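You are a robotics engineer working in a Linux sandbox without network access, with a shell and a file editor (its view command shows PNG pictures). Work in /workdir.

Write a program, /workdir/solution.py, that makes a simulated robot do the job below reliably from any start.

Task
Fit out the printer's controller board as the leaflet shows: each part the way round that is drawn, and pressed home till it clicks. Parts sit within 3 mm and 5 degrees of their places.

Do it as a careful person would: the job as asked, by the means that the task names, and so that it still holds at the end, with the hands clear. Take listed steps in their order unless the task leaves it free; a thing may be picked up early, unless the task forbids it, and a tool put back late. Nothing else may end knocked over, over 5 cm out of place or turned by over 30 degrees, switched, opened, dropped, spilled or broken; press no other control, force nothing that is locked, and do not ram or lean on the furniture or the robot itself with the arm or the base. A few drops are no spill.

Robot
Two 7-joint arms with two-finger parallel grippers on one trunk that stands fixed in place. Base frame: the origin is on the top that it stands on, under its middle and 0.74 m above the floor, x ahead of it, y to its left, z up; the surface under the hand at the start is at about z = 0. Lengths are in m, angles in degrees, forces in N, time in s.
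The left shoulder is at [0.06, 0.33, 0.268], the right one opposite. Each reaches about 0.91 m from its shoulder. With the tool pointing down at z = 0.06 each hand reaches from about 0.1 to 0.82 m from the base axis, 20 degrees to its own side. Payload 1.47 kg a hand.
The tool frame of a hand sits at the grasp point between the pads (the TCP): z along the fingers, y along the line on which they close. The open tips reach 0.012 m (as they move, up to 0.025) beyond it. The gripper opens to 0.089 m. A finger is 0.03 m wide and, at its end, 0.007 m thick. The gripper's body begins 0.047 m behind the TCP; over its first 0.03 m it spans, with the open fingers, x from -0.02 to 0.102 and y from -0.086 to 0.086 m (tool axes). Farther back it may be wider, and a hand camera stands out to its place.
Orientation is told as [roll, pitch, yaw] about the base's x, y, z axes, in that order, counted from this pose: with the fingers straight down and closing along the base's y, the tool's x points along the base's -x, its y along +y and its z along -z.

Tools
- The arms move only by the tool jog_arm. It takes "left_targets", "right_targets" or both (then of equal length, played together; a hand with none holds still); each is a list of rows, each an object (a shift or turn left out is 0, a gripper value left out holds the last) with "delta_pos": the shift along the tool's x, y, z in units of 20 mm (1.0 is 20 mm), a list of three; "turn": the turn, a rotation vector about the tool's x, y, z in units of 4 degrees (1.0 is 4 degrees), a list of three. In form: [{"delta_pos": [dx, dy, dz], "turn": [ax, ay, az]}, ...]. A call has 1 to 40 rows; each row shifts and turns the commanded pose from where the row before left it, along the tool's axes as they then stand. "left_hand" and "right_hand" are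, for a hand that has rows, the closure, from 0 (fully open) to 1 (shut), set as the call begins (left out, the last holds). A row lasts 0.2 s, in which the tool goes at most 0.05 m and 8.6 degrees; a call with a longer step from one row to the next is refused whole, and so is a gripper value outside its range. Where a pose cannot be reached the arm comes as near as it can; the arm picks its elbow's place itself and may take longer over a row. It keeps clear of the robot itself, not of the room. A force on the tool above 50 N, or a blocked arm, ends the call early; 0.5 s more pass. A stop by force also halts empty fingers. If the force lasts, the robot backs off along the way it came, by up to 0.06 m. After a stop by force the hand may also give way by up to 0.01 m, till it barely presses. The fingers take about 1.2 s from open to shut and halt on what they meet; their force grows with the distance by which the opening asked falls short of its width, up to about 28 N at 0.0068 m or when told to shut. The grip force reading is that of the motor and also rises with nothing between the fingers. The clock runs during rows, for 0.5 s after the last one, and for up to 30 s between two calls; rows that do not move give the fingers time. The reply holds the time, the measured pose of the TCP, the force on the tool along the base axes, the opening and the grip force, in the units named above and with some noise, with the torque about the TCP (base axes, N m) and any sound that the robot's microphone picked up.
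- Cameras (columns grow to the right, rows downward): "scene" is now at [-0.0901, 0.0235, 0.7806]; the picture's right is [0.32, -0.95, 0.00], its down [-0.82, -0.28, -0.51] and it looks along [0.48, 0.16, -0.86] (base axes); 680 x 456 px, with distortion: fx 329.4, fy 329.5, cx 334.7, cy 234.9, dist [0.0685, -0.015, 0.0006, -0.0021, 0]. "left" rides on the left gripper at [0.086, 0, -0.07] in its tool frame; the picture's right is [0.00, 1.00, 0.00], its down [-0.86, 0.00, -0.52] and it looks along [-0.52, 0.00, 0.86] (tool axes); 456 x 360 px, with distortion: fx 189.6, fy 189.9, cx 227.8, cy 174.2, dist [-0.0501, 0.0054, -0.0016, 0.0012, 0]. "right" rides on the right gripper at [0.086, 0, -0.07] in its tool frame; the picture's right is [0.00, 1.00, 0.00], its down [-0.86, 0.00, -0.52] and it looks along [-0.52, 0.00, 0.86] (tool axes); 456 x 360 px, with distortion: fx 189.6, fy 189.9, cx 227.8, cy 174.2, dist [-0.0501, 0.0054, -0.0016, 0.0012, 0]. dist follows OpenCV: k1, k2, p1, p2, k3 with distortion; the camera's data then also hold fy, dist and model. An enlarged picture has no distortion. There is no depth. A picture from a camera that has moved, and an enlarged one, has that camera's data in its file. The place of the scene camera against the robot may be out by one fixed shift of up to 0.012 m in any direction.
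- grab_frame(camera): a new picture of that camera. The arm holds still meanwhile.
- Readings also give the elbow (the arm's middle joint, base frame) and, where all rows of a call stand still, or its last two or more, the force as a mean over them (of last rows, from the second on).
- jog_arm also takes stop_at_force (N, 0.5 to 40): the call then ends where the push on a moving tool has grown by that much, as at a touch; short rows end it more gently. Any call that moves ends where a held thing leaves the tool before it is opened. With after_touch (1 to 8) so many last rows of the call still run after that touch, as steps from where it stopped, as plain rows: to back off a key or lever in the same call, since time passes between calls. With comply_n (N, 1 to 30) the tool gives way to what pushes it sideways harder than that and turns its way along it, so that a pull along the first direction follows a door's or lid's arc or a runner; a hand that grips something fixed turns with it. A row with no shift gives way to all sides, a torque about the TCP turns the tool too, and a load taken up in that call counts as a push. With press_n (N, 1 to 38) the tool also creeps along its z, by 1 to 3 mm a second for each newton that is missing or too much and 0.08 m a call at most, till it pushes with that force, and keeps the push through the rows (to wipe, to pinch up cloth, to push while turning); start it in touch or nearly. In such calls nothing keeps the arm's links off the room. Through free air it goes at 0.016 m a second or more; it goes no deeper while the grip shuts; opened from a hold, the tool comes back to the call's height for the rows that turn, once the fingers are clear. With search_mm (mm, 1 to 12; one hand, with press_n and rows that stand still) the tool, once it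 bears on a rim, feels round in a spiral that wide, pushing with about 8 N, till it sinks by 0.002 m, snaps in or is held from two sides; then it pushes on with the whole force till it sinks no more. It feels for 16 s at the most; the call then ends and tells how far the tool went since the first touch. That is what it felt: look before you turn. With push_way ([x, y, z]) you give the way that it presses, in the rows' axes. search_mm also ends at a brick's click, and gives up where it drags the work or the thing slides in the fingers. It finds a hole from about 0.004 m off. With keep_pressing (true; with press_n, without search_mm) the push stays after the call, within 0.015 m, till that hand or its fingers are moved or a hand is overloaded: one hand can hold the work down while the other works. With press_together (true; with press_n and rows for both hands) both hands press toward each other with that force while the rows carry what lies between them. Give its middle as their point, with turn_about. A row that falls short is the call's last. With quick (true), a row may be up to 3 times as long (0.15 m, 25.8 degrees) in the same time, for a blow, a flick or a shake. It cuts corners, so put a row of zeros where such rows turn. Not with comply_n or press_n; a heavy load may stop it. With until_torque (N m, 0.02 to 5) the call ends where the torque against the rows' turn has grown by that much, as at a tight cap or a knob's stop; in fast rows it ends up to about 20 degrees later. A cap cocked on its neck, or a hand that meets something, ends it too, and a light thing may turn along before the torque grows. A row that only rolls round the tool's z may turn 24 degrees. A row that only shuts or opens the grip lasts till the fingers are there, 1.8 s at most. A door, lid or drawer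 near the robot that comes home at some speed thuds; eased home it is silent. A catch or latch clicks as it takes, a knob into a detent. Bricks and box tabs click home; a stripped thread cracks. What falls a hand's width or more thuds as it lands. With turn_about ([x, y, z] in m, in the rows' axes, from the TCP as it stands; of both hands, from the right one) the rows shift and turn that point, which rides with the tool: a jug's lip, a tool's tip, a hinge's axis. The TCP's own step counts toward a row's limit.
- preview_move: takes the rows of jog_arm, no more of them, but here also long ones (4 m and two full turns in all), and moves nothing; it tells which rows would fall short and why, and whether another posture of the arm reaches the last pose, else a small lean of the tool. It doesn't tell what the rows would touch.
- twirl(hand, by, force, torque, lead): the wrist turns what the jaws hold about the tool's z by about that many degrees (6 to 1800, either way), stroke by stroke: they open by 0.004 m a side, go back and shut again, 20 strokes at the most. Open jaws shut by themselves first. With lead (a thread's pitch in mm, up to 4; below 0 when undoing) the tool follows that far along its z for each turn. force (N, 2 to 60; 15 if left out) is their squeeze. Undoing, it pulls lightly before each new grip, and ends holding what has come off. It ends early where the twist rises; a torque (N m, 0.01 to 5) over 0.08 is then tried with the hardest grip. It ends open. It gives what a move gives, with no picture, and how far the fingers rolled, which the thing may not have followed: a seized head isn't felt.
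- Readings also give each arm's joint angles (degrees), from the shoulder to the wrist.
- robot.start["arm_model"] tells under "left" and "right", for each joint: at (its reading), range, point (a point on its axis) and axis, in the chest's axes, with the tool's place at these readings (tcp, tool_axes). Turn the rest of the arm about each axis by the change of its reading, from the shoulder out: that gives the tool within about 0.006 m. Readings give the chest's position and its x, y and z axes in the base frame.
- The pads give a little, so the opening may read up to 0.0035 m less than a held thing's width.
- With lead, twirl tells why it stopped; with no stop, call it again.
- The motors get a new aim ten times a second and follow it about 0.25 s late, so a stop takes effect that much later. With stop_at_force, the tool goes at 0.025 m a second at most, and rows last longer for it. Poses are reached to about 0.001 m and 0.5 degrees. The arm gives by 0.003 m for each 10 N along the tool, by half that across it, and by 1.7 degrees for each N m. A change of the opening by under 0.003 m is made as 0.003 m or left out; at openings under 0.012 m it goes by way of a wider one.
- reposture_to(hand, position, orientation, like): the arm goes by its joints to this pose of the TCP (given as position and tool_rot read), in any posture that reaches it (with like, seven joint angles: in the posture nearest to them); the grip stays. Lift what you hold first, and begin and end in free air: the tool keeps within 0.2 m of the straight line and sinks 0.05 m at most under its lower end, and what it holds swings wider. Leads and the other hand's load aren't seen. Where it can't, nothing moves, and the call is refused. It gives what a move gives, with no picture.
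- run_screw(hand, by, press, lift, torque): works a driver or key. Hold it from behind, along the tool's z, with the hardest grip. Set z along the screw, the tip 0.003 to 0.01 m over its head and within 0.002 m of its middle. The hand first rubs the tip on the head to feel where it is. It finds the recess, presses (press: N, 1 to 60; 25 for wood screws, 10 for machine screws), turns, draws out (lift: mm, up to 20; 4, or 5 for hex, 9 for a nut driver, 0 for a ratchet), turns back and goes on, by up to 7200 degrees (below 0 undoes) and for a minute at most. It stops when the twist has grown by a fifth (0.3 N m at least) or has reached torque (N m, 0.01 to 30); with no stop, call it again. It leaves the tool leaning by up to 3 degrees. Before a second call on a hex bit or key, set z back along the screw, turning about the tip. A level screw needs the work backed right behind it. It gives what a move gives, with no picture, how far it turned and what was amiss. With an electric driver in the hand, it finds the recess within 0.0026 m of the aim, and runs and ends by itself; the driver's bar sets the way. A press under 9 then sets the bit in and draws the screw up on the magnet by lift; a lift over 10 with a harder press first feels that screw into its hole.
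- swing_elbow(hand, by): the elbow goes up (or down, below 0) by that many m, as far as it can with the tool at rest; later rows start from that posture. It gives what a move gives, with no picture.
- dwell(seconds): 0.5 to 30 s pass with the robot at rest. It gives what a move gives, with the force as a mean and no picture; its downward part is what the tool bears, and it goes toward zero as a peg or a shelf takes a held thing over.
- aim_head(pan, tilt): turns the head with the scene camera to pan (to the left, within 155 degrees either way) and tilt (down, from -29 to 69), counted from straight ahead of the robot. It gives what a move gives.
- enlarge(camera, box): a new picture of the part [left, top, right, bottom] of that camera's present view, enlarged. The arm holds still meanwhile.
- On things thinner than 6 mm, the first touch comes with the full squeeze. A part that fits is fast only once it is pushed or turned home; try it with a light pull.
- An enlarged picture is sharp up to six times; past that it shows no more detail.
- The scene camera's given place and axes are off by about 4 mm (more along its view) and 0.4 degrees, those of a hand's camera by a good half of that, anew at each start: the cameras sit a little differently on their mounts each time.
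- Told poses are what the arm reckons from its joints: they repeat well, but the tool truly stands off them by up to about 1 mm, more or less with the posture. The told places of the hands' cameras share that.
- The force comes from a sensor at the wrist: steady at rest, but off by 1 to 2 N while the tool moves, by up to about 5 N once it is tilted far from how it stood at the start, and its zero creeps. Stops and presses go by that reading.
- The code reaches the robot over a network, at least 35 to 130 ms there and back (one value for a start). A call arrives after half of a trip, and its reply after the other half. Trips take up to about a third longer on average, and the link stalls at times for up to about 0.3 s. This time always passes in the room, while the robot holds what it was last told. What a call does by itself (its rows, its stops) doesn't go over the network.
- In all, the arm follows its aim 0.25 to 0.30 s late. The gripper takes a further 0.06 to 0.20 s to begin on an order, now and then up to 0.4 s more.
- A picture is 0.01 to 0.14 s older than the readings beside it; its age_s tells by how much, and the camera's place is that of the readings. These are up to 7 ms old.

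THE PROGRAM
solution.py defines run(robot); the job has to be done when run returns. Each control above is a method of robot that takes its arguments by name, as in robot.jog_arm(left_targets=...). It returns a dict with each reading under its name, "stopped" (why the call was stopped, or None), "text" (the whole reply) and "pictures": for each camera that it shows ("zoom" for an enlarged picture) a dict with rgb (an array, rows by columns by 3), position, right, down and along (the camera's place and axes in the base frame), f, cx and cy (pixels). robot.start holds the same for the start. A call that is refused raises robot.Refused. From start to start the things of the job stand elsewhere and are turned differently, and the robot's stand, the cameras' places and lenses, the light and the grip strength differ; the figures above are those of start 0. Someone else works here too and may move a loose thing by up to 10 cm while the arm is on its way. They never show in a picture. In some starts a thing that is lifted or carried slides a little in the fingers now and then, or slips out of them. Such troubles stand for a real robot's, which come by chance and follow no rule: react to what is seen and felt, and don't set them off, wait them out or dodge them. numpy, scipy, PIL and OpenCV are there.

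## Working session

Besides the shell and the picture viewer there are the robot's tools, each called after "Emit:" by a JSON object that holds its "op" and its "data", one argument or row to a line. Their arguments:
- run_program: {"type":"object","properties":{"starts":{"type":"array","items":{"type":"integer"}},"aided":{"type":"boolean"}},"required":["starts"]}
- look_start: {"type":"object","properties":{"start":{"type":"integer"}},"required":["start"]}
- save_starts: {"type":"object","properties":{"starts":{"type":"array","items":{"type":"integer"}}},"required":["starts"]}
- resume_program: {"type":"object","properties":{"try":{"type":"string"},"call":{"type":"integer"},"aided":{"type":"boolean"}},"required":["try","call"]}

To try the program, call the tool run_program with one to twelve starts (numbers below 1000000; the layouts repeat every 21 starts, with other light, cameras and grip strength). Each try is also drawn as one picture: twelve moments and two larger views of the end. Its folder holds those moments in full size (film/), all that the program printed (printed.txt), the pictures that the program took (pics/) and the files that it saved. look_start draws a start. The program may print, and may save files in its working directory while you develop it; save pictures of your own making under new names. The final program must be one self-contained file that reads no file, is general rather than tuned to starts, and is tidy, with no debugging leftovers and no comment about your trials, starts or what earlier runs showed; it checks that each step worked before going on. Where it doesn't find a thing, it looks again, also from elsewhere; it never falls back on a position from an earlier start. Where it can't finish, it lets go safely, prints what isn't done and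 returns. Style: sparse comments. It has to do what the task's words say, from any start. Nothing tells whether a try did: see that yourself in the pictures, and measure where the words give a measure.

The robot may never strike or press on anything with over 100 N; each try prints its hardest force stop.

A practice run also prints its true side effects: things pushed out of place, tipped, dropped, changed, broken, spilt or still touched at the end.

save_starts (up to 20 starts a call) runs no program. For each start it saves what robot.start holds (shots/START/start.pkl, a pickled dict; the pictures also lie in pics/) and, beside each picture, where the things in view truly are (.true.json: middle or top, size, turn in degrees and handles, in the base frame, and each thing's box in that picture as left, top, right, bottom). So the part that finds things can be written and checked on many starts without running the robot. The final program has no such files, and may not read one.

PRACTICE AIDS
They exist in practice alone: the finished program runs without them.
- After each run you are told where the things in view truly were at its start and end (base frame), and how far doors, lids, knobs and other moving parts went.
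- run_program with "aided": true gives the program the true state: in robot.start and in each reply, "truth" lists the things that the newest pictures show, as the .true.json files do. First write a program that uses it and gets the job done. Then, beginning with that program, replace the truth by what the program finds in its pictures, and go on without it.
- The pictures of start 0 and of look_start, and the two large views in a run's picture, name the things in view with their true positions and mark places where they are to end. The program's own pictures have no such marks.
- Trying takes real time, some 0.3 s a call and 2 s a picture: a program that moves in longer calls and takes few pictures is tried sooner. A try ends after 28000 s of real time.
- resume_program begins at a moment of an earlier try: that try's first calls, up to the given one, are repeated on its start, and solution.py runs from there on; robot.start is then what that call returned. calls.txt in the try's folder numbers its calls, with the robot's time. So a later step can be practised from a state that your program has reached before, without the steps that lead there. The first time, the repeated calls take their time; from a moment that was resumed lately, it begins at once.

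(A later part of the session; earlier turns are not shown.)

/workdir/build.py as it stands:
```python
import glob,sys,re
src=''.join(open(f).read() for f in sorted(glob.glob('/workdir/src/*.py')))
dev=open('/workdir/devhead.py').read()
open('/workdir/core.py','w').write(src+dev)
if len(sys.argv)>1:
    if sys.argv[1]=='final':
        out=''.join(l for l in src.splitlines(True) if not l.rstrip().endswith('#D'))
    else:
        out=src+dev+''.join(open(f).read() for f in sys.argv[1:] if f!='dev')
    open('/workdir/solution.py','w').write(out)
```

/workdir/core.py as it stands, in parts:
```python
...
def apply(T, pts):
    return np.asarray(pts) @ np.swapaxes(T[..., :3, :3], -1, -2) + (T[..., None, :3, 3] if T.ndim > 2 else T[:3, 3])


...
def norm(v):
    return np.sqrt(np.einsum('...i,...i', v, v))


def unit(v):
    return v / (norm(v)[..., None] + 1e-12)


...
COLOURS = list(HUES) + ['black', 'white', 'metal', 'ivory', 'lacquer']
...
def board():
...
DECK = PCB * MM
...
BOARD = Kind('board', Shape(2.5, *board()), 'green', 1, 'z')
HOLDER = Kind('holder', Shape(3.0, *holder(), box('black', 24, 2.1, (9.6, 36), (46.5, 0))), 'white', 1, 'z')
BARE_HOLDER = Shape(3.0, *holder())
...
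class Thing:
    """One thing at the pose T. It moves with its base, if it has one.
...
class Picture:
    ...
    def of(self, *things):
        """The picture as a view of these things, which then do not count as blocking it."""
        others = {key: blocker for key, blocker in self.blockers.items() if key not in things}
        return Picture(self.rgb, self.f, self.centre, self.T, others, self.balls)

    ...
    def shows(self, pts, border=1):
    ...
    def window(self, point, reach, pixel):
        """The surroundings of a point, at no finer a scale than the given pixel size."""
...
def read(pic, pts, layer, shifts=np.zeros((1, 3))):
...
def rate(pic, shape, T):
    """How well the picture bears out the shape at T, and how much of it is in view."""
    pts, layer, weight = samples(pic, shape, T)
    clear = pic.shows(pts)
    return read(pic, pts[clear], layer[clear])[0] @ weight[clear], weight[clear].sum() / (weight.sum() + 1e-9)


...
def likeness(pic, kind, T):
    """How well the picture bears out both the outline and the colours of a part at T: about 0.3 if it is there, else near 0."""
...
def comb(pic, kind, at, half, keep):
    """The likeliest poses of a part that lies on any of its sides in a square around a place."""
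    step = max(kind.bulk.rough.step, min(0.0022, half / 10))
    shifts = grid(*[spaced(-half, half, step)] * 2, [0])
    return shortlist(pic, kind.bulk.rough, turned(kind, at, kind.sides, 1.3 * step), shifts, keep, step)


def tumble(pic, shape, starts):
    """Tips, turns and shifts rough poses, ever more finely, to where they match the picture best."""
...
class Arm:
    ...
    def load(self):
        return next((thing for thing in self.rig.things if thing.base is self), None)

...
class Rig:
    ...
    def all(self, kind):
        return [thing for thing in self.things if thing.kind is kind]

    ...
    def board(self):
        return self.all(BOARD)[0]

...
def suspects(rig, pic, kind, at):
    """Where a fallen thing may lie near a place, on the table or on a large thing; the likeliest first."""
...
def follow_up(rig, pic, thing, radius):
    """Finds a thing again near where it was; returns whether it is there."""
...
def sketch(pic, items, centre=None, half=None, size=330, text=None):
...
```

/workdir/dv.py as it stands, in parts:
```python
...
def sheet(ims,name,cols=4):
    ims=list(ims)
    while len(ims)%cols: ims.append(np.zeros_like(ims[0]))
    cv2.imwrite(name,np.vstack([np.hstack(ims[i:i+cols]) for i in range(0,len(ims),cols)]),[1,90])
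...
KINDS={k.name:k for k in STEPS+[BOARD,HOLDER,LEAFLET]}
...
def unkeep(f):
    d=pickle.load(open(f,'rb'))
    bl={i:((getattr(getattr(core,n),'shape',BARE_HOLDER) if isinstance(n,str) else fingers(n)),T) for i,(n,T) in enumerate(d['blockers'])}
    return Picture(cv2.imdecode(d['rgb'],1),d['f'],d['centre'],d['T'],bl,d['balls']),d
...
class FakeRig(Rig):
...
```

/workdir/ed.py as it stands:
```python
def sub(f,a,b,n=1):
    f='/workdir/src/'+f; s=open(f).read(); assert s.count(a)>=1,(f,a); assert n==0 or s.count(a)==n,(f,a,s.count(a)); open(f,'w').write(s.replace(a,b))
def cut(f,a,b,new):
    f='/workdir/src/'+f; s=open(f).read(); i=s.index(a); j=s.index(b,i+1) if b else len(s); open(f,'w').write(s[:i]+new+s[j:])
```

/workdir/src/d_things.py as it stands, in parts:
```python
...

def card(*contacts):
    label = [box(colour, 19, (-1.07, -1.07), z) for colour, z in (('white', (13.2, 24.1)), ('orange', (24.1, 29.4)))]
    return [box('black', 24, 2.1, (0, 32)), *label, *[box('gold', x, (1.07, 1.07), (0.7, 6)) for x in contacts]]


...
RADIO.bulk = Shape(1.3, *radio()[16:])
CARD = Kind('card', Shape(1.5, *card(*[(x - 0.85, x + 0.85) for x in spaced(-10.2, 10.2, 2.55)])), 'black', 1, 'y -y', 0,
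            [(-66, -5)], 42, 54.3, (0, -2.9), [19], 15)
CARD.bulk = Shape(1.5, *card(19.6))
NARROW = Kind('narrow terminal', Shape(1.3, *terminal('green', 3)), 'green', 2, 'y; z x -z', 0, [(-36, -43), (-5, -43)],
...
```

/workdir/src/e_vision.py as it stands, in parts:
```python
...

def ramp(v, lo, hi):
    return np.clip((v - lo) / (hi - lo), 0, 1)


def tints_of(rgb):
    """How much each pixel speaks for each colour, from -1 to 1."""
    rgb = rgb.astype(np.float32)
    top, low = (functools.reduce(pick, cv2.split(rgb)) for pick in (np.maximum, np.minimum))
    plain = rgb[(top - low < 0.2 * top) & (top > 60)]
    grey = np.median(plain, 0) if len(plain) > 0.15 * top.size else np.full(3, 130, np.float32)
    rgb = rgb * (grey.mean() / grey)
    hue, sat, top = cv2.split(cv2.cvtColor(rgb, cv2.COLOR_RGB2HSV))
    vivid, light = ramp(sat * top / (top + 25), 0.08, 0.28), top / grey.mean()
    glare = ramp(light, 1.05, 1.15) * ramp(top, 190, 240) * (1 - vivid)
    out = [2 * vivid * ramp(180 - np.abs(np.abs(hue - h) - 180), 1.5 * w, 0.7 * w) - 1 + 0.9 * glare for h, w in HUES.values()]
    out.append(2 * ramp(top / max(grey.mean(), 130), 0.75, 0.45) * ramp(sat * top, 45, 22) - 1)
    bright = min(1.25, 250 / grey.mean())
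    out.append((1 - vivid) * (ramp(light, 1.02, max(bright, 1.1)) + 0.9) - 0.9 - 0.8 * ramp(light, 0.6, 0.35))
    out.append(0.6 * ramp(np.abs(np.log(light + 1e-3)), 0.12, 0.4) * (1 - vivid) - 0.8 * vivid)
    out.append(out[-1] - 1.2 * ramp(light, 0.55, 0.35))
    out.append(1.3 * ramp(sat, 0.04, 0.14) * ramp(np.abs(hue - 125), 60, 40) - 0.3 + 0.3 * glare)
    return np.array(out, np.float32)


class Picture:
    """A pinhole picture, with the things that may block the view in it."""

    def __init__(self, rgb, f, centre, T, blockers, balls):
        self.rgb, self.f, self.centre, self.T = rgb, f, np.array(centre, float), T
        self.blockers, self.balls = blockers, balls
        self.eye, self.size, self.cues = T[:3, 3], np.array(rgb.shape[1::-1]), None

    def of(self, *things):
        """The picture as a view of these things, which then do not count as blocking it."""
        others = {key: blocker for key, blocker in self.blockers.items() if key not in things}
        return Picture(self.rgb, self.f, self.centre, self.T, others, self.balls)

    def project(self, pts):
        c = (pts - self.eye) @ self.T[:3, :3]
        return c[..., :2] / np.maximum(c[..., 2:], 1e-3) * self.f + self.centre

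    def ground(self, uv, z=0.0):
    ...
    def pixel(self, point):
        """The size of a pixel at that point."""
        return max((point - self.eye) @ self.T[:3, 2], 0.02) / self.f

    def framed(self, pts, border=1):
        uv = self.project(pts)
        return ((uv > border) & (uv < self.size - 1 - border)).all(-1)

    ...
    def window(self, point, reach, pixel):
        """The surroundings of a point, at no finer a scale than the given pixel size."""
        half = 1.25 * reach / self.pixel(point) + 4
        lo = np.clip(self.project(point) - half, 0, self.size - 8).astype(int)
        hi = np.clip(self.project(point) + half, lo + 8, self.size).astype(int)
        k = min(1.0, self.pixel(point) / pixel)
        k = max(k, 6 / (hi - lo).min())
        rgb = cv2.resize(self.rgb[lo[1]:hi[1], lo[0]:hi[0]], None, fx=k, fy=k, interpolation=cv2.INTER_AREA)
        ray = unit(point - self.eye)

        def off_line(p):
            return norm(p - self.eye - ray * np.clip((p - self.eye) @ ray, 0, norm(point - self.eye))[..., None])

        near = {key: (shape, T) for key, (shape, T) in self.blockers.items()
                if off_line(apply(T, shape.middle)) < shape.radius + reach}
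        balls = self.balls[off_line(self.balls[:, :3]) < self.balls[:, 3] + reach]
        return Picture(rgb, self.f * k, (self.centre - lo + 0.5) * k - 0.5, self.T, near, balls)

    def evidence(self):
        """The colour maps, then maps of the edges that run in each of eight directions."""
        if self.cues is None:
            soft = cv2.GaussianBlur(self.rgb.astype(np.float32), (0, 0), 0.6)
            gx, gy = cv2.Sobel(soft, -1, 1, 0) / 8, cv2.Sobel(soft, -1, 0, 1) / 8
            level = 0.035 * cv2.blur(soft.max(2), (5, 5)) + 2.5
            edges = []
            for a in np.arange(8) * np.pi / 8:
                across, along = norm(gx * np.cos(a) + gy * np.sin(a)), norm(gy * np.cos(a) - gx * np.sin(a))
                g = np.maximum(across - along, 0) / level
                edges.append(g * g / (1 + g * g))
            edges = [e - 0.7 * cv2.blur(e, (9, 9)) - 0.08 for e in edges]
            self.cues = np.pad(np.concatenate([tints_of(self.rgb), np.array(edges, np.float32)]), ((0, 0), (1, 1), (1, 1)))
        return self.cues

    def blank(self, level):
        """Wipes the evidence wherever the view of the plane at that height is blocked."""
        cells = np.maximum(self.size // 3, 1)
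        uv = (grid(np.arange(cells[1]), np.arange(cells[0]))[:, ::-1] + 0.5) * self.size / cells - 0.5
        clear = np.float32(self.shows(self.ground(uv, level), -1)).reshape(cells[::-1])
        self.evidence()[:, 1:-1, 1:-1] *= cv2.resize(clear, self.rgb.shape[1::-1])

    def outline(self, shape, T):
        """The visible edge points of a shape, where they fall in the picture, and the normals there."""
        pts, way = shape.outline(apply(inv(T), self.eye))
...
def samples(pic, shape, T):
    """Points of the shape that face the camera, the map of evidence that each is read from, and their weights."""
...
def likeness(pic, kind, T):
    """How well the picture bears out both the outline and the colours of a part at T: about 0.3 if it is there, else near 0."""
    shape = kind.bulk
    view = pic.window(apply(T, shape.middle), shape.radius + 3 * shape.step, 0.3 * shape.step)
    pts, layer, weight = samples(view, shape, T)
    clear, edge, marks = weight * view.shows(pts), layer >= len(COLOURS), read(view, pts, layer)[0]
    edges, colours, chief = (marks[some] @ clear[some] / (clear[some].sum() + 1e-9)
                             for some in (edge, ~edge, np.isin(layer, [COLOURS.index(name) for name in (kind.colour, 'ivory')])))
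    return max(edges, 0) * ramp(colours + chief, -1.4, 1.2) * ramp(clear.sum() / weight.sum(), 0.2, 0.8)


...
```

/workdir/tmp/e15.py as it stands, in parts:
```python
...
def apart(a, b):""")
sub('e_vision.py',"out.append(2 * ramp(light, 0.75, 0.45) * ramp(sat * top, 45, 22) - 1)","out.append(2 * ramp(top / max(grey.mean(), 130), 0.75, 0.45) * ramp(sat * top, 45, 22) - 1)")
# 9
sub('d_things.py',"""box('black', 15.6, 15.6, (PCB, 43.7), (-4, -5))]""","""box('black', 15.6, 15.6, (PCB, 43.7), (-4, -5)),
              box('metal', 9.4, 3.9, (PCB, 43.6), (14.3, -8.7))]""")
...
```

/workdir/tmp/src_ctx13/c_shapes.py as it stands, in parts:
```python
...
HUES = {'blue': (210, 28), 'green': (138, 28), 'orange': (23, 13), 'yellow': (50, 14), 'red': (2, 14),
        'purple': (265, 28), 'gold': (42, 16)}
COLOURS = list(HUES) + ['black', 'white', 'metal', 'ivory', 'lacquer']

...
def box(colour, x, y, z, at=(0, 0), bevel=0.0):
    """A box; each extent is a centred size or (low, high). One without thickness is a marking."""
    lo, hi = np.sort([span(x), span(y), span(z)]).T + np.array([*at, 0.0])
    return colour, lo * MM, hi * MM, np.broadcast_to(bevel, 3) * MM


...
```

View /workdir/tmp/o.jpg

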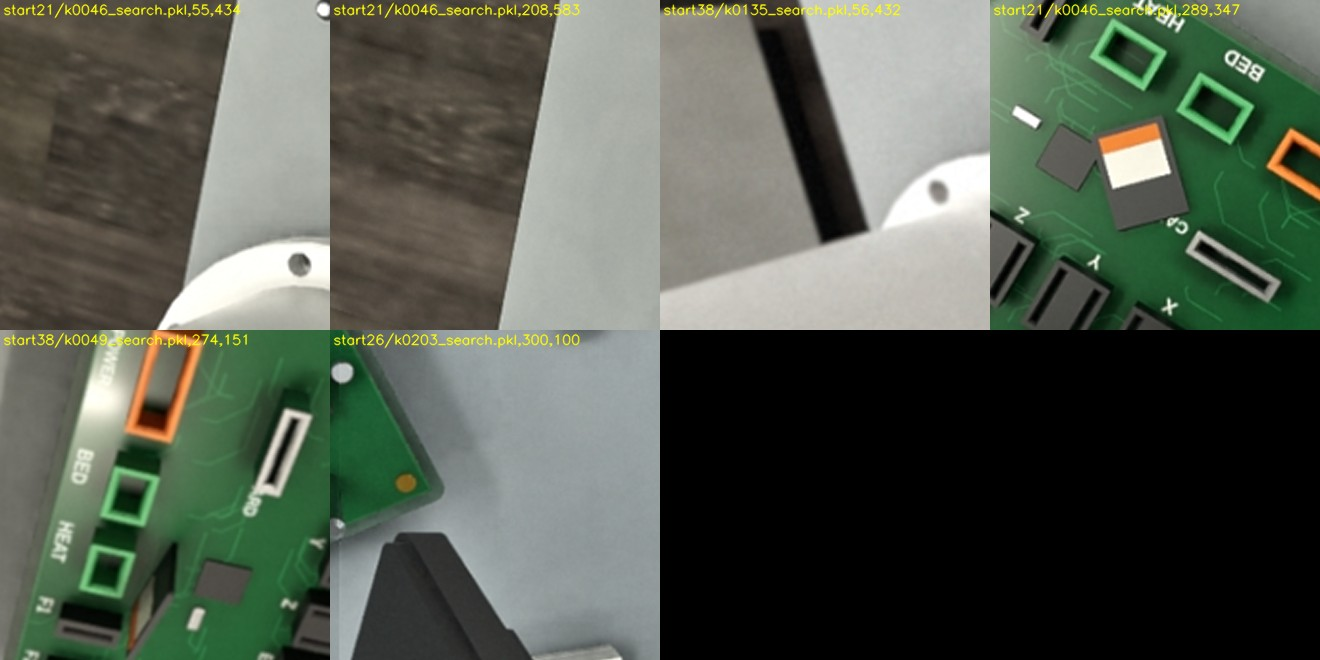

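```bash
cd /workdir && cat > t84.py <<'E'
# dataset of search pictures with the true place of the sought thing
from dv import *
import re
out=[]
TN={'driver':'motor driver','fuse':'blue fuse','relay':'yellow relay','radio':'radio module','card':'memory card'}
for run in sorted(glob.glob('runs/03[24]_start*')):
    log=open(run+'/log.txt').read().splitlines()
    ev=[(int(m[1]),m[2]) for l in log if (m:=re.match(r'\d+s c(\d+) search ([a-z ]+) \[',l))]
    tr=[(int(f.split('/k')[1][:4]),pickle.load(open(f,'rb')).get('truth') or []) for f in sorted(glob.glob(run+'/k*_search.pkl')+glob.glob(run+'/k*_examine*.pkl'))]
    moves=[int(m[1]) for l in log if (m:=re.match(r'\d+s c(\d+) (shut|raked|met) ',l))]
    for f in sorted(glob.glob(run+'/k*_search.pkl')):
        c=int(f.split('/k')[1][:4]); kind=[k for n,k in ev if n<=c][-1]
        if not any(re.match(r'\d+s c%d suspects'%n,l) for l in log for n in range(c,c+1)): continue
        pic,d=unkeep(f); K=KINDS[kind]
        known=[apply(T,s.middle) for s,T in pic.blockers.values() if s is K.shape]
        lo,hi=max([m for m in moves if m<c],default=0),min([m for m in moves if m>c],default=1e9)
        cands=[(abs(n-c),t) for n,ts in tr if lo<n<hi for t in ts if (t['name']==TN.get(kind) or kind.split()[-1] in t['name'] and kind not in TN and (kind!='narrow terminal' or 'orange' not in t['name'] and 'wide' not in t['name']) and (kind!='wide terminal' or 'green' not in t['name'] and 'narrow' not in t['name'])) and all(norm(p-t['centre'])>0.012 for p in known)]
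        t=min(cands,key=lambda x:x[0])[1] if cands else None
        vis=bool(t) and bool(pic.of(*[k for k,(s,T) in pic.blockers.items() if s is BOARD.shape]).shows(np.array([t['centre']]),10)[0])
        out.append((f,kind,t and t['centre'],vis))
        print(f[5:],kind,t and (t['name'],t['centre'],t['tilt']),vis)
pickle.dump(out,open('tmp/searches.pkl','wb'))
E
OMP_NUM_THREADS=1 timeout 500 python t84.py | awk '{print}' | grep True | cut -c1-130; python - <<'E'
import pickle; o=pickle.load(open('/workdir/tmp/searches.pkl','rb')); print(len(o),sum(x[3] for x in o))
E
```

```text
032_start0/k0182_search.pkl driver ('motor driver', [0.356, 0.114, 0.008], 93) True
032_start0/k0222_search.pkl driver ('motor driver', [0.621, 0.205, 0.008], 119) True
032_start0/k0760_search.pkl fuse ('blue fuse', [0.284, 0.415, 0.048], 112) True
032_start1/k0247_search.pkl driver ('motor driver', [0.894, 0.093, 0.008], 93) True
032_start1/k0401_search.pkl radio ('radio module', [0.42, -0.137, 0.008], 180) True
032_start1/k0822_search.pkl fuse ('blue fuse', [0.333, 0.011, 0.002], 86) True
032_start1/k0850_search.pkl fuse ('blue fuse', [0.385, 0.015, 0.002], 86) True
032_start11/k0383_search.pkl card ('memory card', [0.437, 0.404, 0.043], 90) True
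032_start11/k0410_search.pkl card ('memory card', [0.437, 0.404, 0.043], 90) True
032_start11/k0438_search.pkl card ('memory card', [0.437, 0.404, 0.043], 90) True
032_start11/k0467_search.pkl card ('memory card', [0.437, 0.404, 0.043], 90) True
032_start11/k0509_search.pkl card ('memory card', [0.437, 0.404, 0.043], 90) True
032_start11/k0537_search.pkl card ('memory card', [0.437, 0.404, 0.043], 90) True
032_start11/k0565_search.pkl card ('memory card', [0.437, 0.404, 0.043], 90) True
032_start11/k0592_search.pkl card ('memory card', [0.437, 0.404, 0.043], 90) True
032_start11/k0632_search.pkl card ('memory card', [0.437, 0.404, 0.043], 90) True
032_start11/k0662_search.pkl card ('memory card', [0.437, 0.404, 0.043], 90) True
032_start12/k0294_search.pkl driver ('motor driver', [0.454, 0.248, 0.008], 93) True
032_start13/k0315_search.pkl driver ('motor driver', [0.59, 0.308, 0.008], 93) True
032_start13/k0406_search.pkl radio ('radio module', [0.305, 0.149, 0.008], 180) True
032_start2/k0218_search.pkl driver ('motor driver', [0.54, -0.079, 0.008], 93) True
032_start2/k0619_search.pkl fuse ('blue fuse', [0.382, 0.113, 0.002], 86) True
032_start4/k0243_search.pkl driver ('motor driver', [0.676, 0.401, 0.008], 93) True
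032_start4/k0645_search.pkl fuse ('blue fuse', [0.444, 0.003, 0.002], 86) True
032_start7/k0416_search.pkl card ('memory card', [0.407, 0.29, 0.061], 50) True
032_start7/k0445_search.pkl card ('memory card', [0.407, 0.29, 0.061], 50) True
032_start7/k0527_search.pkl card ('memory card', [0.413, 0.29, 0.068], 20) True
032_start7/k0556_search.pkl card ('memory card', [0.413, 0.29, 0.068], 20) True
032_start7/k0586_search.pkl card ('memory card', [0.413, 0.29, 0.068], 20) True
032_start7/k0615_search.pkl card ('memory card', [0.413, 0.29, 0.068], 20) True
032_start7/k0862_search.pkl wide terminal ('wide terminal', [0.325, -0.029, 0.007], 90) True
032_start7/k1043_search.pkl fuse ('blue fuse', [0.388, 0.154, 0.002], 86) True
032_start8/k0608_search.pkl fuse ('blue fuse', [0.196, 0.279, 0.002], 86) True
032_start8/k0664_search.pkl fuse ('blue fuse', [0.196, 0.279, 0.002], 86) True
032_start8/k0717_search.pkl fuse ('blue fuse', [0.196, 0.279, 0.002], 86) True
032_start8/k0775_search.pkl fuse ('blue fuse', [0.196, 0.279, 0.002], 86) True
032_start9/k0632_search.pkl fuse ('blue fuse', [0.397, -0.103, 0.002], 86) True
032_start9/k0690_search.pkl fuse ('blue fuse', [0.271, -0.046, 0.002], 86) True
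032_start9/k0841_search.pkl pillar ('pillar', [0.148, -0.43, 0.018], 0) True
032_start9/k0890_search.pkl pillar ('pillar', [0.148, -0.43, 0.018], 0) True
032_start9/k0926_search.pkl pillar ('pillar', [0.148, -0.43, 0.018], 0) True
034_start21/k0046_search.pkl card ('memory card', [0.289, 0.347, 0.043], 90) True
034_start26/k0054_search.pkl card ('memory card', [0.301, 0.276, 0.043], 90) True
034_start26/k0114_search.pkl card ('memory card', [0.307, 0.283, 0.05], 114) True
034_start26/k0203_search.pkl fuse ('blue fuse', [0.129, 0.364, 0.002], 86) True
034_start31/k0045_search.pkl card ('memory card', [0.223, 0.04, 0.02], 5) True
034_start31/k0092_search.pkl card ('memory card', [0.374, -0.164, 0.001], 90) True
034_start31/k0125_search.pkl card ('memory card', [0.483, 0.068, 0.001], 90) True
034_start31/k0174_search.pkl card ('memory card', [0.416, 0.329, 0.043], 90) True
034_start31/k0279_search.pkl fuse ('blue fuse', [0.389, 0.3, 0.044], 86) True
034_start31/k0356_search.pkl fuse ('blue fuse', [0.21, 0.268, 0.002], 86) True
034_start31/k0467_search.pkl fuse ('blue fuse', [0.333, 0.247, 0.044], 86) True
034_start32/k0047_search.pkl card ('memory card', [0.362, 0.268, 0.001], 90) True
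034_start32/k0091_search.pkl card ('memory card', [0.433, 0.42, 0.048], 71) True
034_start32/k0121_search.pkl card ('memory card', [0.433, 0.42, 0.048], 71) True
034_start32/k0149_search.pkl card ('memory card', [0.433, 0.42, 0.048], 71) True
034_start32/k0177_search.pkl card ('memory card', [0.433, 0.42, 0.048], 71) True
034_start32/k0197_search.pkl card ('memory card', [0.433, 0.42, 0.048], 71) True
034_start35/k0056_search.pkl card ('memory card', [0.397, 0.32, 0.001], 90) True
034_start35/k0091_search.pkl card ('memory card', [0.309, 0.259, 0.049], 73) True
034_start35/k0181_search.pkl fuse ('blue fuse', [0.28, 0.187, 0.044], 86) True
034_start35/k0286_search.pkl fuse ('blue fuse', [0.271, 0.281, 0.002], 86) True
034_start35/k0310_search.pkl fuse ('blue fuse', [0.271, 0.281, 0.002], 86) True
034_start35/k0334_search.pkl fuse ('blue fuse', [0.271, 0.281, 0.002], 86) True
034_start35/k0377_search.pkl fuse ('blue fuse', [0.271, 0.281, 0.002], 86) True
034_start35/k0414_search.pkl fuse ('blue fuse', [0.271, 0.281, 0.002], 86) True
034_start35/k0525_search.pkl fuse ('blue fuse', [0.274, -0.05, 0.002], 86) True
034_start36/k0050_search.pkl card ('memory card', [0.46, 0.319, 0.051], 106) True
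034_start36/k0099_search.pkl card ('memory card', [0.451, 0.307, 0.043], 90) True
034_start36/k0124_search.pkl card ('memory card', [0.466, 0.322, 0.043], 90) True
034_start36/k0153_search.pkl card ('memory card', [0.466, 0.322, 0.043], 90) True
034_start36/k0191_search.pkl card ('memory card', [0.482, 0.325, 0.043], 90) True
034_start36/k0217_search.pkl card ('memory card', [0.485, 0.327, 0.043], 90) True
034_start36/k0252_search.pkl card ('memory card', [0.485, 0.327, 0.043], 90) True
034_start36/k0337_search.pkl card ('memory card', [0.486, 0.328, 0.043], 90) True
034_start36/k0367_search.pkl card ('memory card', [0.486, 0.328, 0.043], 90) True
034_start36/k0401_search.pkl card ('memory card', [0.486, 0.328, 0.043], 90) True
034_start36/k0433_search.pkl card ('memory card', [0.486, 0.328, 0.043], 90) True
034_start36/k0464_search.pkl card ('memory card', [0.486, 0.328, 0.043], 90) True
034_start36/k0500_search.pkl card ('memory card', [0.482, 0.325, 0.043], 90) True
034_start36/k0529_search.pkl card ('memory card', [0.482, 0.325, 0.043], 90) True
034_start36/k0559_search.pkl card ('memory card', [0.482, 0.325, 0.043], 90) True
034_start36/k0591_search.pkl card ('memory card', [0.482, 0.325, 0.043], 90) True
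034_start36/k0650_search.pkl card ('memory card', [0.481, 0.324, 0.043], 90) True
034_start36/k0681_search.pkl card ('memory card', [0.481, 0.324, 0.043], 90) True
034_start36/k0712_search.pkl card ('memory card', [0.481, 0.324, 0.043], 90) True
034_start36/k0748_search.pkl card ('memory card', [0.481, 0.324, 0.043], 90) True
034_start36/k0784_search.pkl card ('memory card', [0.481, 0.324, 0.043], 90) True
034_start36/k0821_search.pkl card ('memory card', [0.481, 0.324, 0.043], 90) True
034_start36/k0844_search.pkl card ('memory card', [0.481, 0.324, 0.043], 90) True
034_start36/k0872_search.pkl card ('memory card', [0.481, 0.324, 0.043], 90) True
034_start36/k0919_search.pkl card ('memory card', [0.482, 0.325, 0.043], 90) True
034_start36/k0955_search.pkl card ('memory card', [0.482, 0.325, 0.043], 90) True
034_start36/k0982_search.pkl card ('memory card', [0.482, 0.325, 0.043], 90) True
034_start36/k1034_search.pkl fuse ('blue fuse', [0.419, 0.291, 0.044], 86) True
034_start36/k1140_search.pkl fuse ('blue fuse', [0.21, 0.365, 0.002], 86) True
034_start37/k0049_search.pkl card ('memory card', [0.373, 0.31, 0.048], 73) True
034_start37/k0077_search.pkl card ('memory card', [0.373, 0.31, 0.048], 73) True
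034_start37/k0105_search.pkl card ('memory card', [0.373, 0.31, 0.048], 73) True
034_start37/k0143_search.pkl card ('memory card', [0.373, 0.31, 0.048], 73) True
034_start37/k0201_search.pkl card ('memory card', [0.364, 0.341, 0.051], 70) True
034_start37/k0231_search.pkl card ('memory card', [0.364, 0.341, 0.051], 70) True
034_start37/k0260_search.pkl card ('memory card', [0.364, 0.341, 0.051], 70) True
034_start37/k0292_search.pkl card ('memory card', [0.364, 0.341, 0.051], 70) True
034_start37/k0313_search.pkl card ('memory card', [0.364, 0.341, 0.051], 70) True
034_start37/k0343_search.pkl card ('memory card', [0.364, 0.341, 0.051], 70) True
034_start37/k0365_search.pkl card ('memory card', [0.364, 0.341, 0.051], 70) True
034_start37/k0402_search.pkl card ('memory card', [0.364, 0.341, 0.051], 70) True
034_start37/k0446_search.pkl card ('memory card', [0.364, 0.341, 0.051], 70) True
034_start37/k0478_search.pkl card ('memory card', [0.364, 0.341, 0.051], 70) True
034_start37/k0509_search.pkl card ('memory card', [0.364, 0.341, 0.051], 70) True
034_start37/k0538_search.pkl card ('memory card', [0.364, 0.341, 0.051], 70) True
034_start37/k0581_search.pkl card ('memory card', [0.364, 0.341, 0.051], 70) True
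034_start37/k0657_search.pkl fuse ('blue fuse', [0.25, 0.359, 0.002], 86) True
034_start37/k0750_search.pkl fuse ('blue fuse', [0.287, 0.274, 0.048], 58) True
034_start38/k0049_search.pkl card ('memory card', [0.276, 0.149, 0.054], 90) True
034_start38/k0099_search.pkl card ('memory card', [0.274, 0.151, 0.054], 90) True
034_start38/k0135_search.pkl card ('memory card', [0.274, 0.151, 0.054], 90) True
034_start39/k0050_search.pkl card ('memory card', [0.433, 0.22, 0.001], 90) True
034_start39/k0084_search.pkl card ('memory card', [0.356, 0.329, 0.043], 90) True
034_start39/k0112_search.pkl card ('memory card', [0.356, 0.329, 0.043], 90) True
034_start39/k0202_search.pkl fuse ('blue fuse', [0.333, 0.399, 0.049], 118) True
034_start39/k0230_search.pkl fuse ('blue fuse', [0.334, 0.39, 0.051], 180) True
034_start39/k0338_search.pkl fuse ('blue fuse', [0.352, 0.406, 0.048], 85) True
034_start39/k0363_search.pkl fuse ('blue fuse', [0.354, 0.407, 0.048], 85) True
034_start39/k0387_search.pkl fuse ('blue fuse', [0.408, 0.431, 0.002], 86) True
034_start40/k0045_search.pkl card ('memory card', [0.328, -0.01, 0.022], 32) True
034_start40/k0074_search.pkl card ('memory card', [0.328, -0.01, 0.022], 32) True
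034_start40/k0082_search.pkl card ('memory card', [0.328, -0.01, 0.022], 32) True
034_start40/k0155_search.pkl card ('memory card', [0.425, 0.354, 0.048], 70) True
034_start40/k0207_search.pkl card ('memory card', [0.422, 0.301, 0.048], 100) True
034_start40/k0232_search.pkl card ('memory card', [0.421, 0.309, 0.043], 90) True
034_start40/k0261_search.pkl card ('memory card', [0.115, -0.128, 0.001], 90) True
034_start40/k0341_search.pkl fuse ('blue fuse', [0.392, 0.295, 0.044], 86) True
034_start40/k0448_search.pkl fuse ('blue fuse', [0.234, 0.245, 0.002], 86) True
034_start40/k0486_search.pkl fuse ('blue fuse', [0.299, -0.227, 0.002], 86) True
034_start40/k0545_search.pkl fuse ('blue fuse', [-0.432, -0.274, 0.005], 87) True
034_start40/k0735_search.pkl fuse ('blue fuse', [-0.432, -0.274, 0.005], 87) True
187 138
```

```bash
cd /workdir && cp -r src tmp/src_ctx16 && cat > tmp/e1.py <<'E'
from ed import *
sub('e_vision.py','''    """A pinhole picture, with the things that may block the view in it."""

    def __init__(self, rgb, f, centre, T, blockers, balls):
        self.rgb, self.f, self.centre, self.T = rgb, f, np.array(centre, float), T
        self.blockers, self.balls = blockers, balls
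''','''    """A pinhole picture, with the things that may block the view in it.

    foreseen lists points, each with a map of evidence, at which that evidence is due to a known thing.
    """

    def __init__(self, rgb, f, centre, T, blockers, balls, foreseen=np.zeros((0, 4))):
        self.rgb, self.f, self.centre, self.T = rgb, f, np.array(centre, float), T
        self.blockers, self.balls, self.foreseen = blockers, balls, foreseen
''')
sub('e_vision.py','''        return Picture(self.rgb, self.f, self.centre, self.T, others, self.balls)
''','''        return Picture(self.rgb, self.f, self.centre, self.T, others, self.balls, self.foreseen)

    def novel(self):
        """The picture without the evidence that the known things account for."""
        rows = [self.foreseen]
        for key, (shape, T) in self.blockers.items():
            mid = apply(T, shape.middle)
            if shape.step < 0.005 and self.framed(mid, -shape.radius / self.pixel(mid)):
                pts, layer, _ = samples(self, shape, T)
                rows.append(np.c_[pts, layer][self.of(key).shows(pts)])
        return Picture(self.rgb, self.f, self.centre, self.T, self.blockers, self.balls, np.vstack(rows))
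''')
sub('e_vision.py','''self.T, near, balls)
''','''self.T, near, balls, self.foreseen)
''')
sub('e_vision.py','''((0, 0), (1, 1), (1, 1)))
        return self.cues
''','''((0, 0), (1, 1), (1, 1)))
            self.discount(self.foreseen[self.framed(self.foreseen[:, :3], -1)])
        return self.cues

    def discount(self, rows):
        if len(rows):
            u, v = np.int32(self.project(rows[:, :3]) + 1.5).T
            due, size = np.zeros(self.cues.shape, np.uint8), 2 * int(RADIUS / self.pixel(rows[:, :3].mean(0)) + 0.8) + 1
            due[np.int32(rows[:, 3]), v, u] = 1
            due[-8:] |= np.roll(due[-8:], 1, 0) | np.roll(due[-8:], -1, 0)
            self.cues[(np.array([cv2.dilate(layer, np.ones((size, size))) for layer in due]) > 0) & (self.cues > 0)] = 0
''')
sub('e_vision.py','def ramp(','RADIUS = 0.0015\ndef ramp(')
E
PYTHONPATH=$PYTHONPATH:. python tmp/e1.py && python build.py && cat > t85.py <<'E'
# rank of the true place among the suspects
from dv import *
import sys
o=[x for x in pickle.load(open('tmp/searches.pkl','rb')) if x[3] and x[2][0]>0]
sel=[]; cnt=collections.Counter()
for x in o:
    key=(x[0].split('/')[1],x[1],tuple(np.round(np.array(x[2])/0.02)))
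    cnt[key]+=1
    if cnt[key]<=2 and (x[1]=='card' and x[2][2]>0.01 or x[1]=='fuse' and x[2][2]>0.01): sel.append(x)
def rig_of(pic):
    rig=FakeRig(); SH={id(k.shape):k for k in KINDS.values()}; SH[id(BARE_HOLDER)]=HOLDER; bl={}
    for k,(s,T) in pic.blockers.items():
        if id(s) in SH: k=Thing(SH[id(s)],T); rig.things.append(k)
        bl[k]=(s,T)
    pic.blockers=bl; rig.troubles=0
    return rig
if __name__=='__main__':
    mode,part,parts=sys.argv[1],int(sys.argv[2]),int(sys.argv[3])
    exec(os.environ.get('SET',''))
    for f,kind,c,_ in sel[part::parts]:
        if len(sys.argv)>4 and not any(a in f for a in sys.argv[4:]): continue
        pic,d=unkeep(f); rig=rig_of(pic); t0=time.time(); notes=[]
        if pic.framed(rig.board.middle,40): rig.skews=[]; follow_up(rig,pic,rig.board,0.02)
        core.note=lambda *a,**k: notes.append(a)
        su=suspects(rig,pic.novel() if mode=='novel' else pic,KINDS[kind],d['at'])
        ray=unit(np.array(c)-pic.eye)
        r=[i for i,t in enumerate(su) if norm(np.cross(t.middle-c,ray))<0.008]
        print(f[7:-11],kind,'rank',r[0] if r else '-',[m[0] for m in notes[-1][2:]],int(time.time()-t0),flush=True)
E
python -c "
import t85; print(len(t85.sel))"; (OMP_NUM_THREADS=1 timeout 560 python t85.py plain 0 1 > tmp/a.txt 2>&1 &  OMP_NUM_THREADS=1 timeout 560 python t85.py novel 0 1 > tmp/b.txt 2>&1; wait); paste tmp/a.txt <(cut -d' ' -f3- tmp/b.txt)
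```

```text
45
2_start0/k0760 fuse rank 0 [0.15, 0.13, 0.09, 0.08] 26	rank 0 [0.05, 0.03, 0.01, 0.01] 26
2_start11/k0383 card rank 0 [0.4, 0.16, 0.13, 0.13] 57	rank 0 [0.35, 0.09, 0.08, 0.07] 56
2_start11/k0410 card rank 1 [0.28, 0.22, 0.19, 0.17] 59	rank 1 [0.24, 0.21, 0.09, 0.07] 60
2_start7/k0416 card rank - [0.29, 0.25, 0.22, 0.14] 52	rank 3 [0.11, 0.06, 0.05, 0.05] 52
2_start7/k0445 card rank 4 [0.3, 0.2, 0.19, 0.17] 58	rank 0 [0.22, 0.07, 0.0, 0.0] 57
2_start7/k0527 card rank - [0.19, 0.17, 0.13, 0.1] 59	rank - [0.1, 0.09, 0.08, 0.05] 58
2_start7/k0556 card rank - [0.16, 0.15, 0.15, 0.15] 53	rank - [0.11, 0.1, 0.07, 0.01] 57
4_start21/k0046 card rank 3 [0.28, 0.21, 0.19, 0.13] 51	rank 2 [0.13, 0.13, 0.13, 0.11] 52
4_start26/k0054 card rank 0 [0.44, 0.28, 0.26, 0.26] 55	rank 0 [0.39, 0.2, 0.12, 0.11] 58
4_start26/k0114 card rank 0 [0.36, 0.27, 0.23, 0.14] 51	rank 0 [0.33, 0.06, 0.05, 0.05] 52
```

```bash
cd /workdir && cat > t86.py <<'E'
from t85 import *
ims=[]
for name in sys.argv[1:]:
    f,kind,c,_=[x for x in o if name in x[0]][0]
    pic,d=unkeep(f); rig=rig_of(pic); rig.skews=[]; follow_up(rig,pic,rig.board,0.02); K=KINDS[kind]; pic=pic.novel()
    at=np.r_[c[:2],DECK]
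    Ts=tumble(pic,K.bulk,comb(pic,K,at,0.008,6)); T=max(Ts,key=lambda T:likeness(pic,K,T)); shape=K.bulk
    view = pic.window(apply(T, shape.middle), shape.radius + 3 * shape.step, 0.3 * shape.step)
    pts, layer, weight = samples(view, shape, T)
    clear, edge, marks = weight * view.shows(pts), layer >= len(COLOURS), read(view, pts, layer)[0]
    print(name,'like %.2f'%likeness(pic,K,T),'pix %.2f'%(pic.pixel(at)*1000),'seen %.2f'%(clear.sum()/weight.sum()),'edges %.2f'%(marks[edge]@clear[edge]/clear[edge].sum()),{COLOURS[l]:round(float(marks[layer==l].mean()),2) for l in set(layer[~edge])},(apply(T,shape.middle)-c).round(3), 'rough',round(rate(pic.window(at,0.05,0.75*0.0022),shape.rough,T)[0],2))
    ims.append(core.sketch(pic,[(shape,T)],None,0.04,330,text=name))
sheet(ims,'tmp/o.jpg',4)
E
OMP_NUM_THREADS=1 timeout 500 python t86.py start21/k0046 start7/k0416 start7/k0527 start38/k0049 start32/k0091 start37/k0049 start37/k0201 start36/k0337
```

```text
start21/k0046 like 0.21 pix 0.61 seen 0.97 edges 0.45 {'white': 1.0, 'orange': 1.0, 'black': -0.26} [0.001 0.001 0.   ] rough 1.11
start7/k0416 like 0.29 pix 0.63 seen 0.70 edges 0.40 {'white': 0.36, 'orange': 1.0, 'black': 0.22} [-0.001 -0.007 -0.008] rough 0.63
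start7/k0527 like 0.00 pix 0.63 seen 0.26 edges -0.01 {'gold': -1.0, 'black': -0.31} [ 0.002 -0.012 -0.03 ] rough -0.01
start38/k0049 like 0.22 pix 0.68 seen 0.80 edges 0.26 {'gold': -0.99, 'black': 0.65} [-0.007 -0.002 -0.004] rough 0.32
start32/k0091 like 0.00 pix 0.62 seen 0.32 edges 0.03 {'gold': -1.0, 'black': -0.22} [-0.002  0.009 -0.009] rough -0.11
start37/k0049 like 0.17 pix 0.60 seen 0.64 edges 0.25 {'gold': 1.0, 'black': 0.47} [-0.001  0.    -0.005] rough 0.69
start37/k0201 like 0.00 pix 0.62 seen 0.94 edges 0.04 {'white': -1.27, 'orange': -1.0, 'black': -0.67} [-0.013 -0.006  0.006] rough 0.3
start36/k0337 like 0.29 pix 0.63 seen 0.77 edges 0.34 {'white': 0.82, 'orange': 0.5, 'black': 0.33} [ 0.    -0.001 -0.   ] rough 0.99
```

View /workdir/tmp/o.jpg

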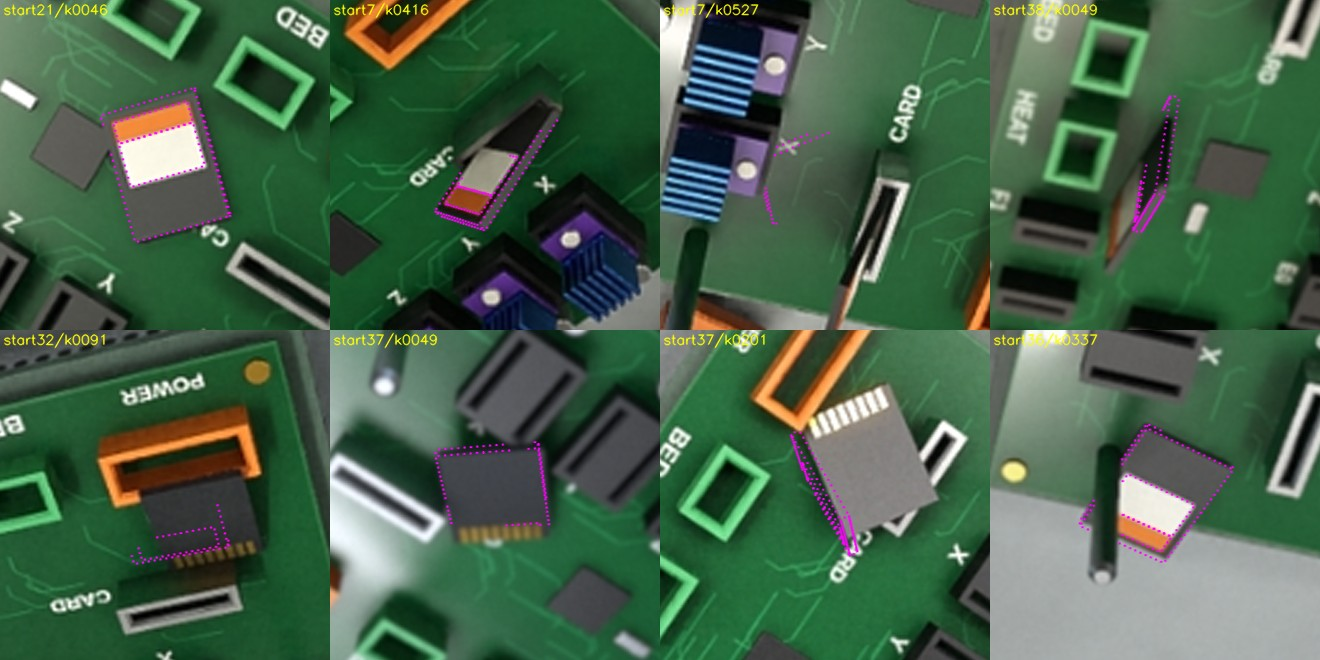

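```bash
cd /workdir && cat > tmp/e2.py <<'E'
from ed import *
sub('c_shapes.py',"'ivory', 'lacquer']","'ivory', 'lacquer', 'gloss']")
sub('d_things.py',"def card(*contacts):","def card(body, *contacts):")
sub('d_things.py',"return [box('black', 24, 2.1, (0, 32)), *label","return [box(body, 24, 2.1, (0, 32)), *label")
sub('d_things.py',"*card(*[(x","*card('black', *[(x")
sub('d_things.py',"*card(19.6)","*card('gloss', 19.6)")
sub('e_vision.py',"""0.3 + 0.3 * glare)
""","""0.3 + 0.3 * glare)
    out.append(np.maximum(out[len(HUES)], NEUTRAL - (1 + NEUTRAL) * np.maximum(vivid, ramp(light, *LIGHT))))
""")
sub('e_vision.py',"RADIUS = 0.0015\n","RADIUS, NEUTRAL, LIGHT = 0.0015, 0.4, (0.9, 1.3)\n")
sub('e_vision.py',"""            due[-8:] |=""","""            due[COLOURS.index('gloss')] = due[len(HUES):COLOURS.index('lacquer')].max(0)
            due[-8:] |=""")
sub('e_vision.py',"(kind.colour, 'ivory')","(kind.colour, 'ivory', 'gloss')")
E
PYTHONPATH=$PYTHONPATH:. python tmp/e2.py && python build.py && python - <<'E'
s=open('/workdir/t85.py').read()
s=s.replace("        su=suspects(","        core.comb=lambda p,k,at,h,n,c=c: _comb(p,k,at,h,n) if norm((at-c)[:2])<float(os.environ.get('NEAR',0.065)) else []\n        su=suspects(").replace("def rig_of","_comb=comb\ndef rig_of")
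s=s.replace("if cnt[key]<=2 and (x[1]=='card' and x[2][2]>0.01 or x[1]=='fuse' and x[2][2]>0.01)","if cnt[key]<=2 and x[1]=='card' and x[2][2]>0.01")
s=s.replace("[m[0] for m in notes[-1][2:]],int(time.time()-t0)","*['%.2f'%m[0] for m in notes[-1][2:5]]").replace("f[7:-11],kind,'rank'","f[7:-11],'r'")
open('/workdir/t85.py','w').write(s)
E
time (OMP_NUM_THREADS=1 timeout 570 python t85.py novel 0 1 > tmp/a.txt 2>&1 &  SET="core.NEUTRAL=0" OMP_NUM_THREADS=1 timeout 570 python t85.py novel 0 1 > tmp/b.txt 2>&1; wait); paste tmp/a.txt <(cut -d' ' -f2- tmp/b.txt)
```

```text
2_start11/k0383 r 0 0.35 0.03 0.00	r 0 0.35 0.02 0.00
2_start11/k0410 r 0 0.37 0.08 0.07	r 0 0.29 0.03 0.01
2_start7/k0416 r 0 0.04 0.02 0.00	r 0 0.13 0.04 0.00
2_start7/k0445 r - 0.10 0.05 0.01	r 0 0.23 0.09 0.00
2_start7/k0527 r 1 0.08 0.05 0.00	r 0 0.05 0.00
2_start7/k0556 r - 0.07 0.02 0.01	r - 0.05 0.05 0.04
4_start21/k0046 r 0 0.36 0.03	r 0 0.16 0.00
4_start26/k0054 r 0 0.39 0.05 0.02	r 0 0.39 0.04 0.02
4_start26/k0114 r 0 0.33 0.05	r 0 0.33 0.03
4_start31/k0045 r 0 0.19	r 0 0.18
4_start31/k0174 r 0 0.46 0.02 0.00	r 0 0.46 0.02 0.00
4_start32/k0091 r 0 0.25 0.13 0.10	r 0 0.25 0.08 0.00
4_start32/k0121 r - 0.02 0.00 0.00	r - 0.02 0.00 0.00
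4_start35/k0091 r 0 0.25 0.06 0.05	r 0 0.25 0.03
4_start36/k0050 r 0 0.22 0.00	r 0 0.21 0.00
4_start36/k0099 r 0 0.26 0.10 0.04	r 0 0.26 0.01 0.00
4_start36/k0124 r 0 0.20 0.05 0.04	r 0 0.16 0.00 0.00
4_start36/k0153 r 0 0.33 0.03	r 0 0.27 0.01
4_start36/k0191 r 0 0.20 0.00 0.00	r 0 0.25 0.00
4_start36/k0217 r 0 0.32 0.00 0.00	r 0 0.32 0.00 0.00
4_start37/k0049 r 0 0.10 0.03 0.02	r 0 0.10 0.01 0.00
4_start37/k0077 r 0 0.21 0.06 0.04	r 0 0.21 0.04 0.04
4_start37/k0201 r 0 0.22 0.03 0.00	r 0 0.12 0.03 0.00
4_start37/k0231 r 0 0.18 0.06 0.03	r 0 0.19 0.02 0.02
4_start38/k0049 r 0 0.19 0.10 0.10	r 0 0.18 0.09 0.06
4_start38/k0099 r 0 0.23 0.06 0.05	r 0 0.18 0.06 0.06
4_start38/k0135 r 0 0.19 0.04 0.04	r 0 0.08 0.03 0.02
4_start39/k0084 r 0 0.24 0.13 0.06	r 0 0.19 0.05 0.04
4_start39/k0112 r 0 0.29 0.14 0.08	r 0 0.29 0.05 0.05
4_start40/k0045 r - 0.13 0.00	r - 0.12 0.02
4_start40/k0074 r - 0.09	r - 0.14
4_start40/k0155 r 0 0.24 0.18 0.05	r 0 0.24 0.03 0.00
4_start40/k0207 r 0 0.32 0.09 0.04	r 0 0.32 0.06 0.00
4_start40/k0232 r 0 0.38 0.05 0.05	r 0 0.38 0.08 0.04
real	5m7.348s
user	9m55.060s
sys	0m3.776s
```

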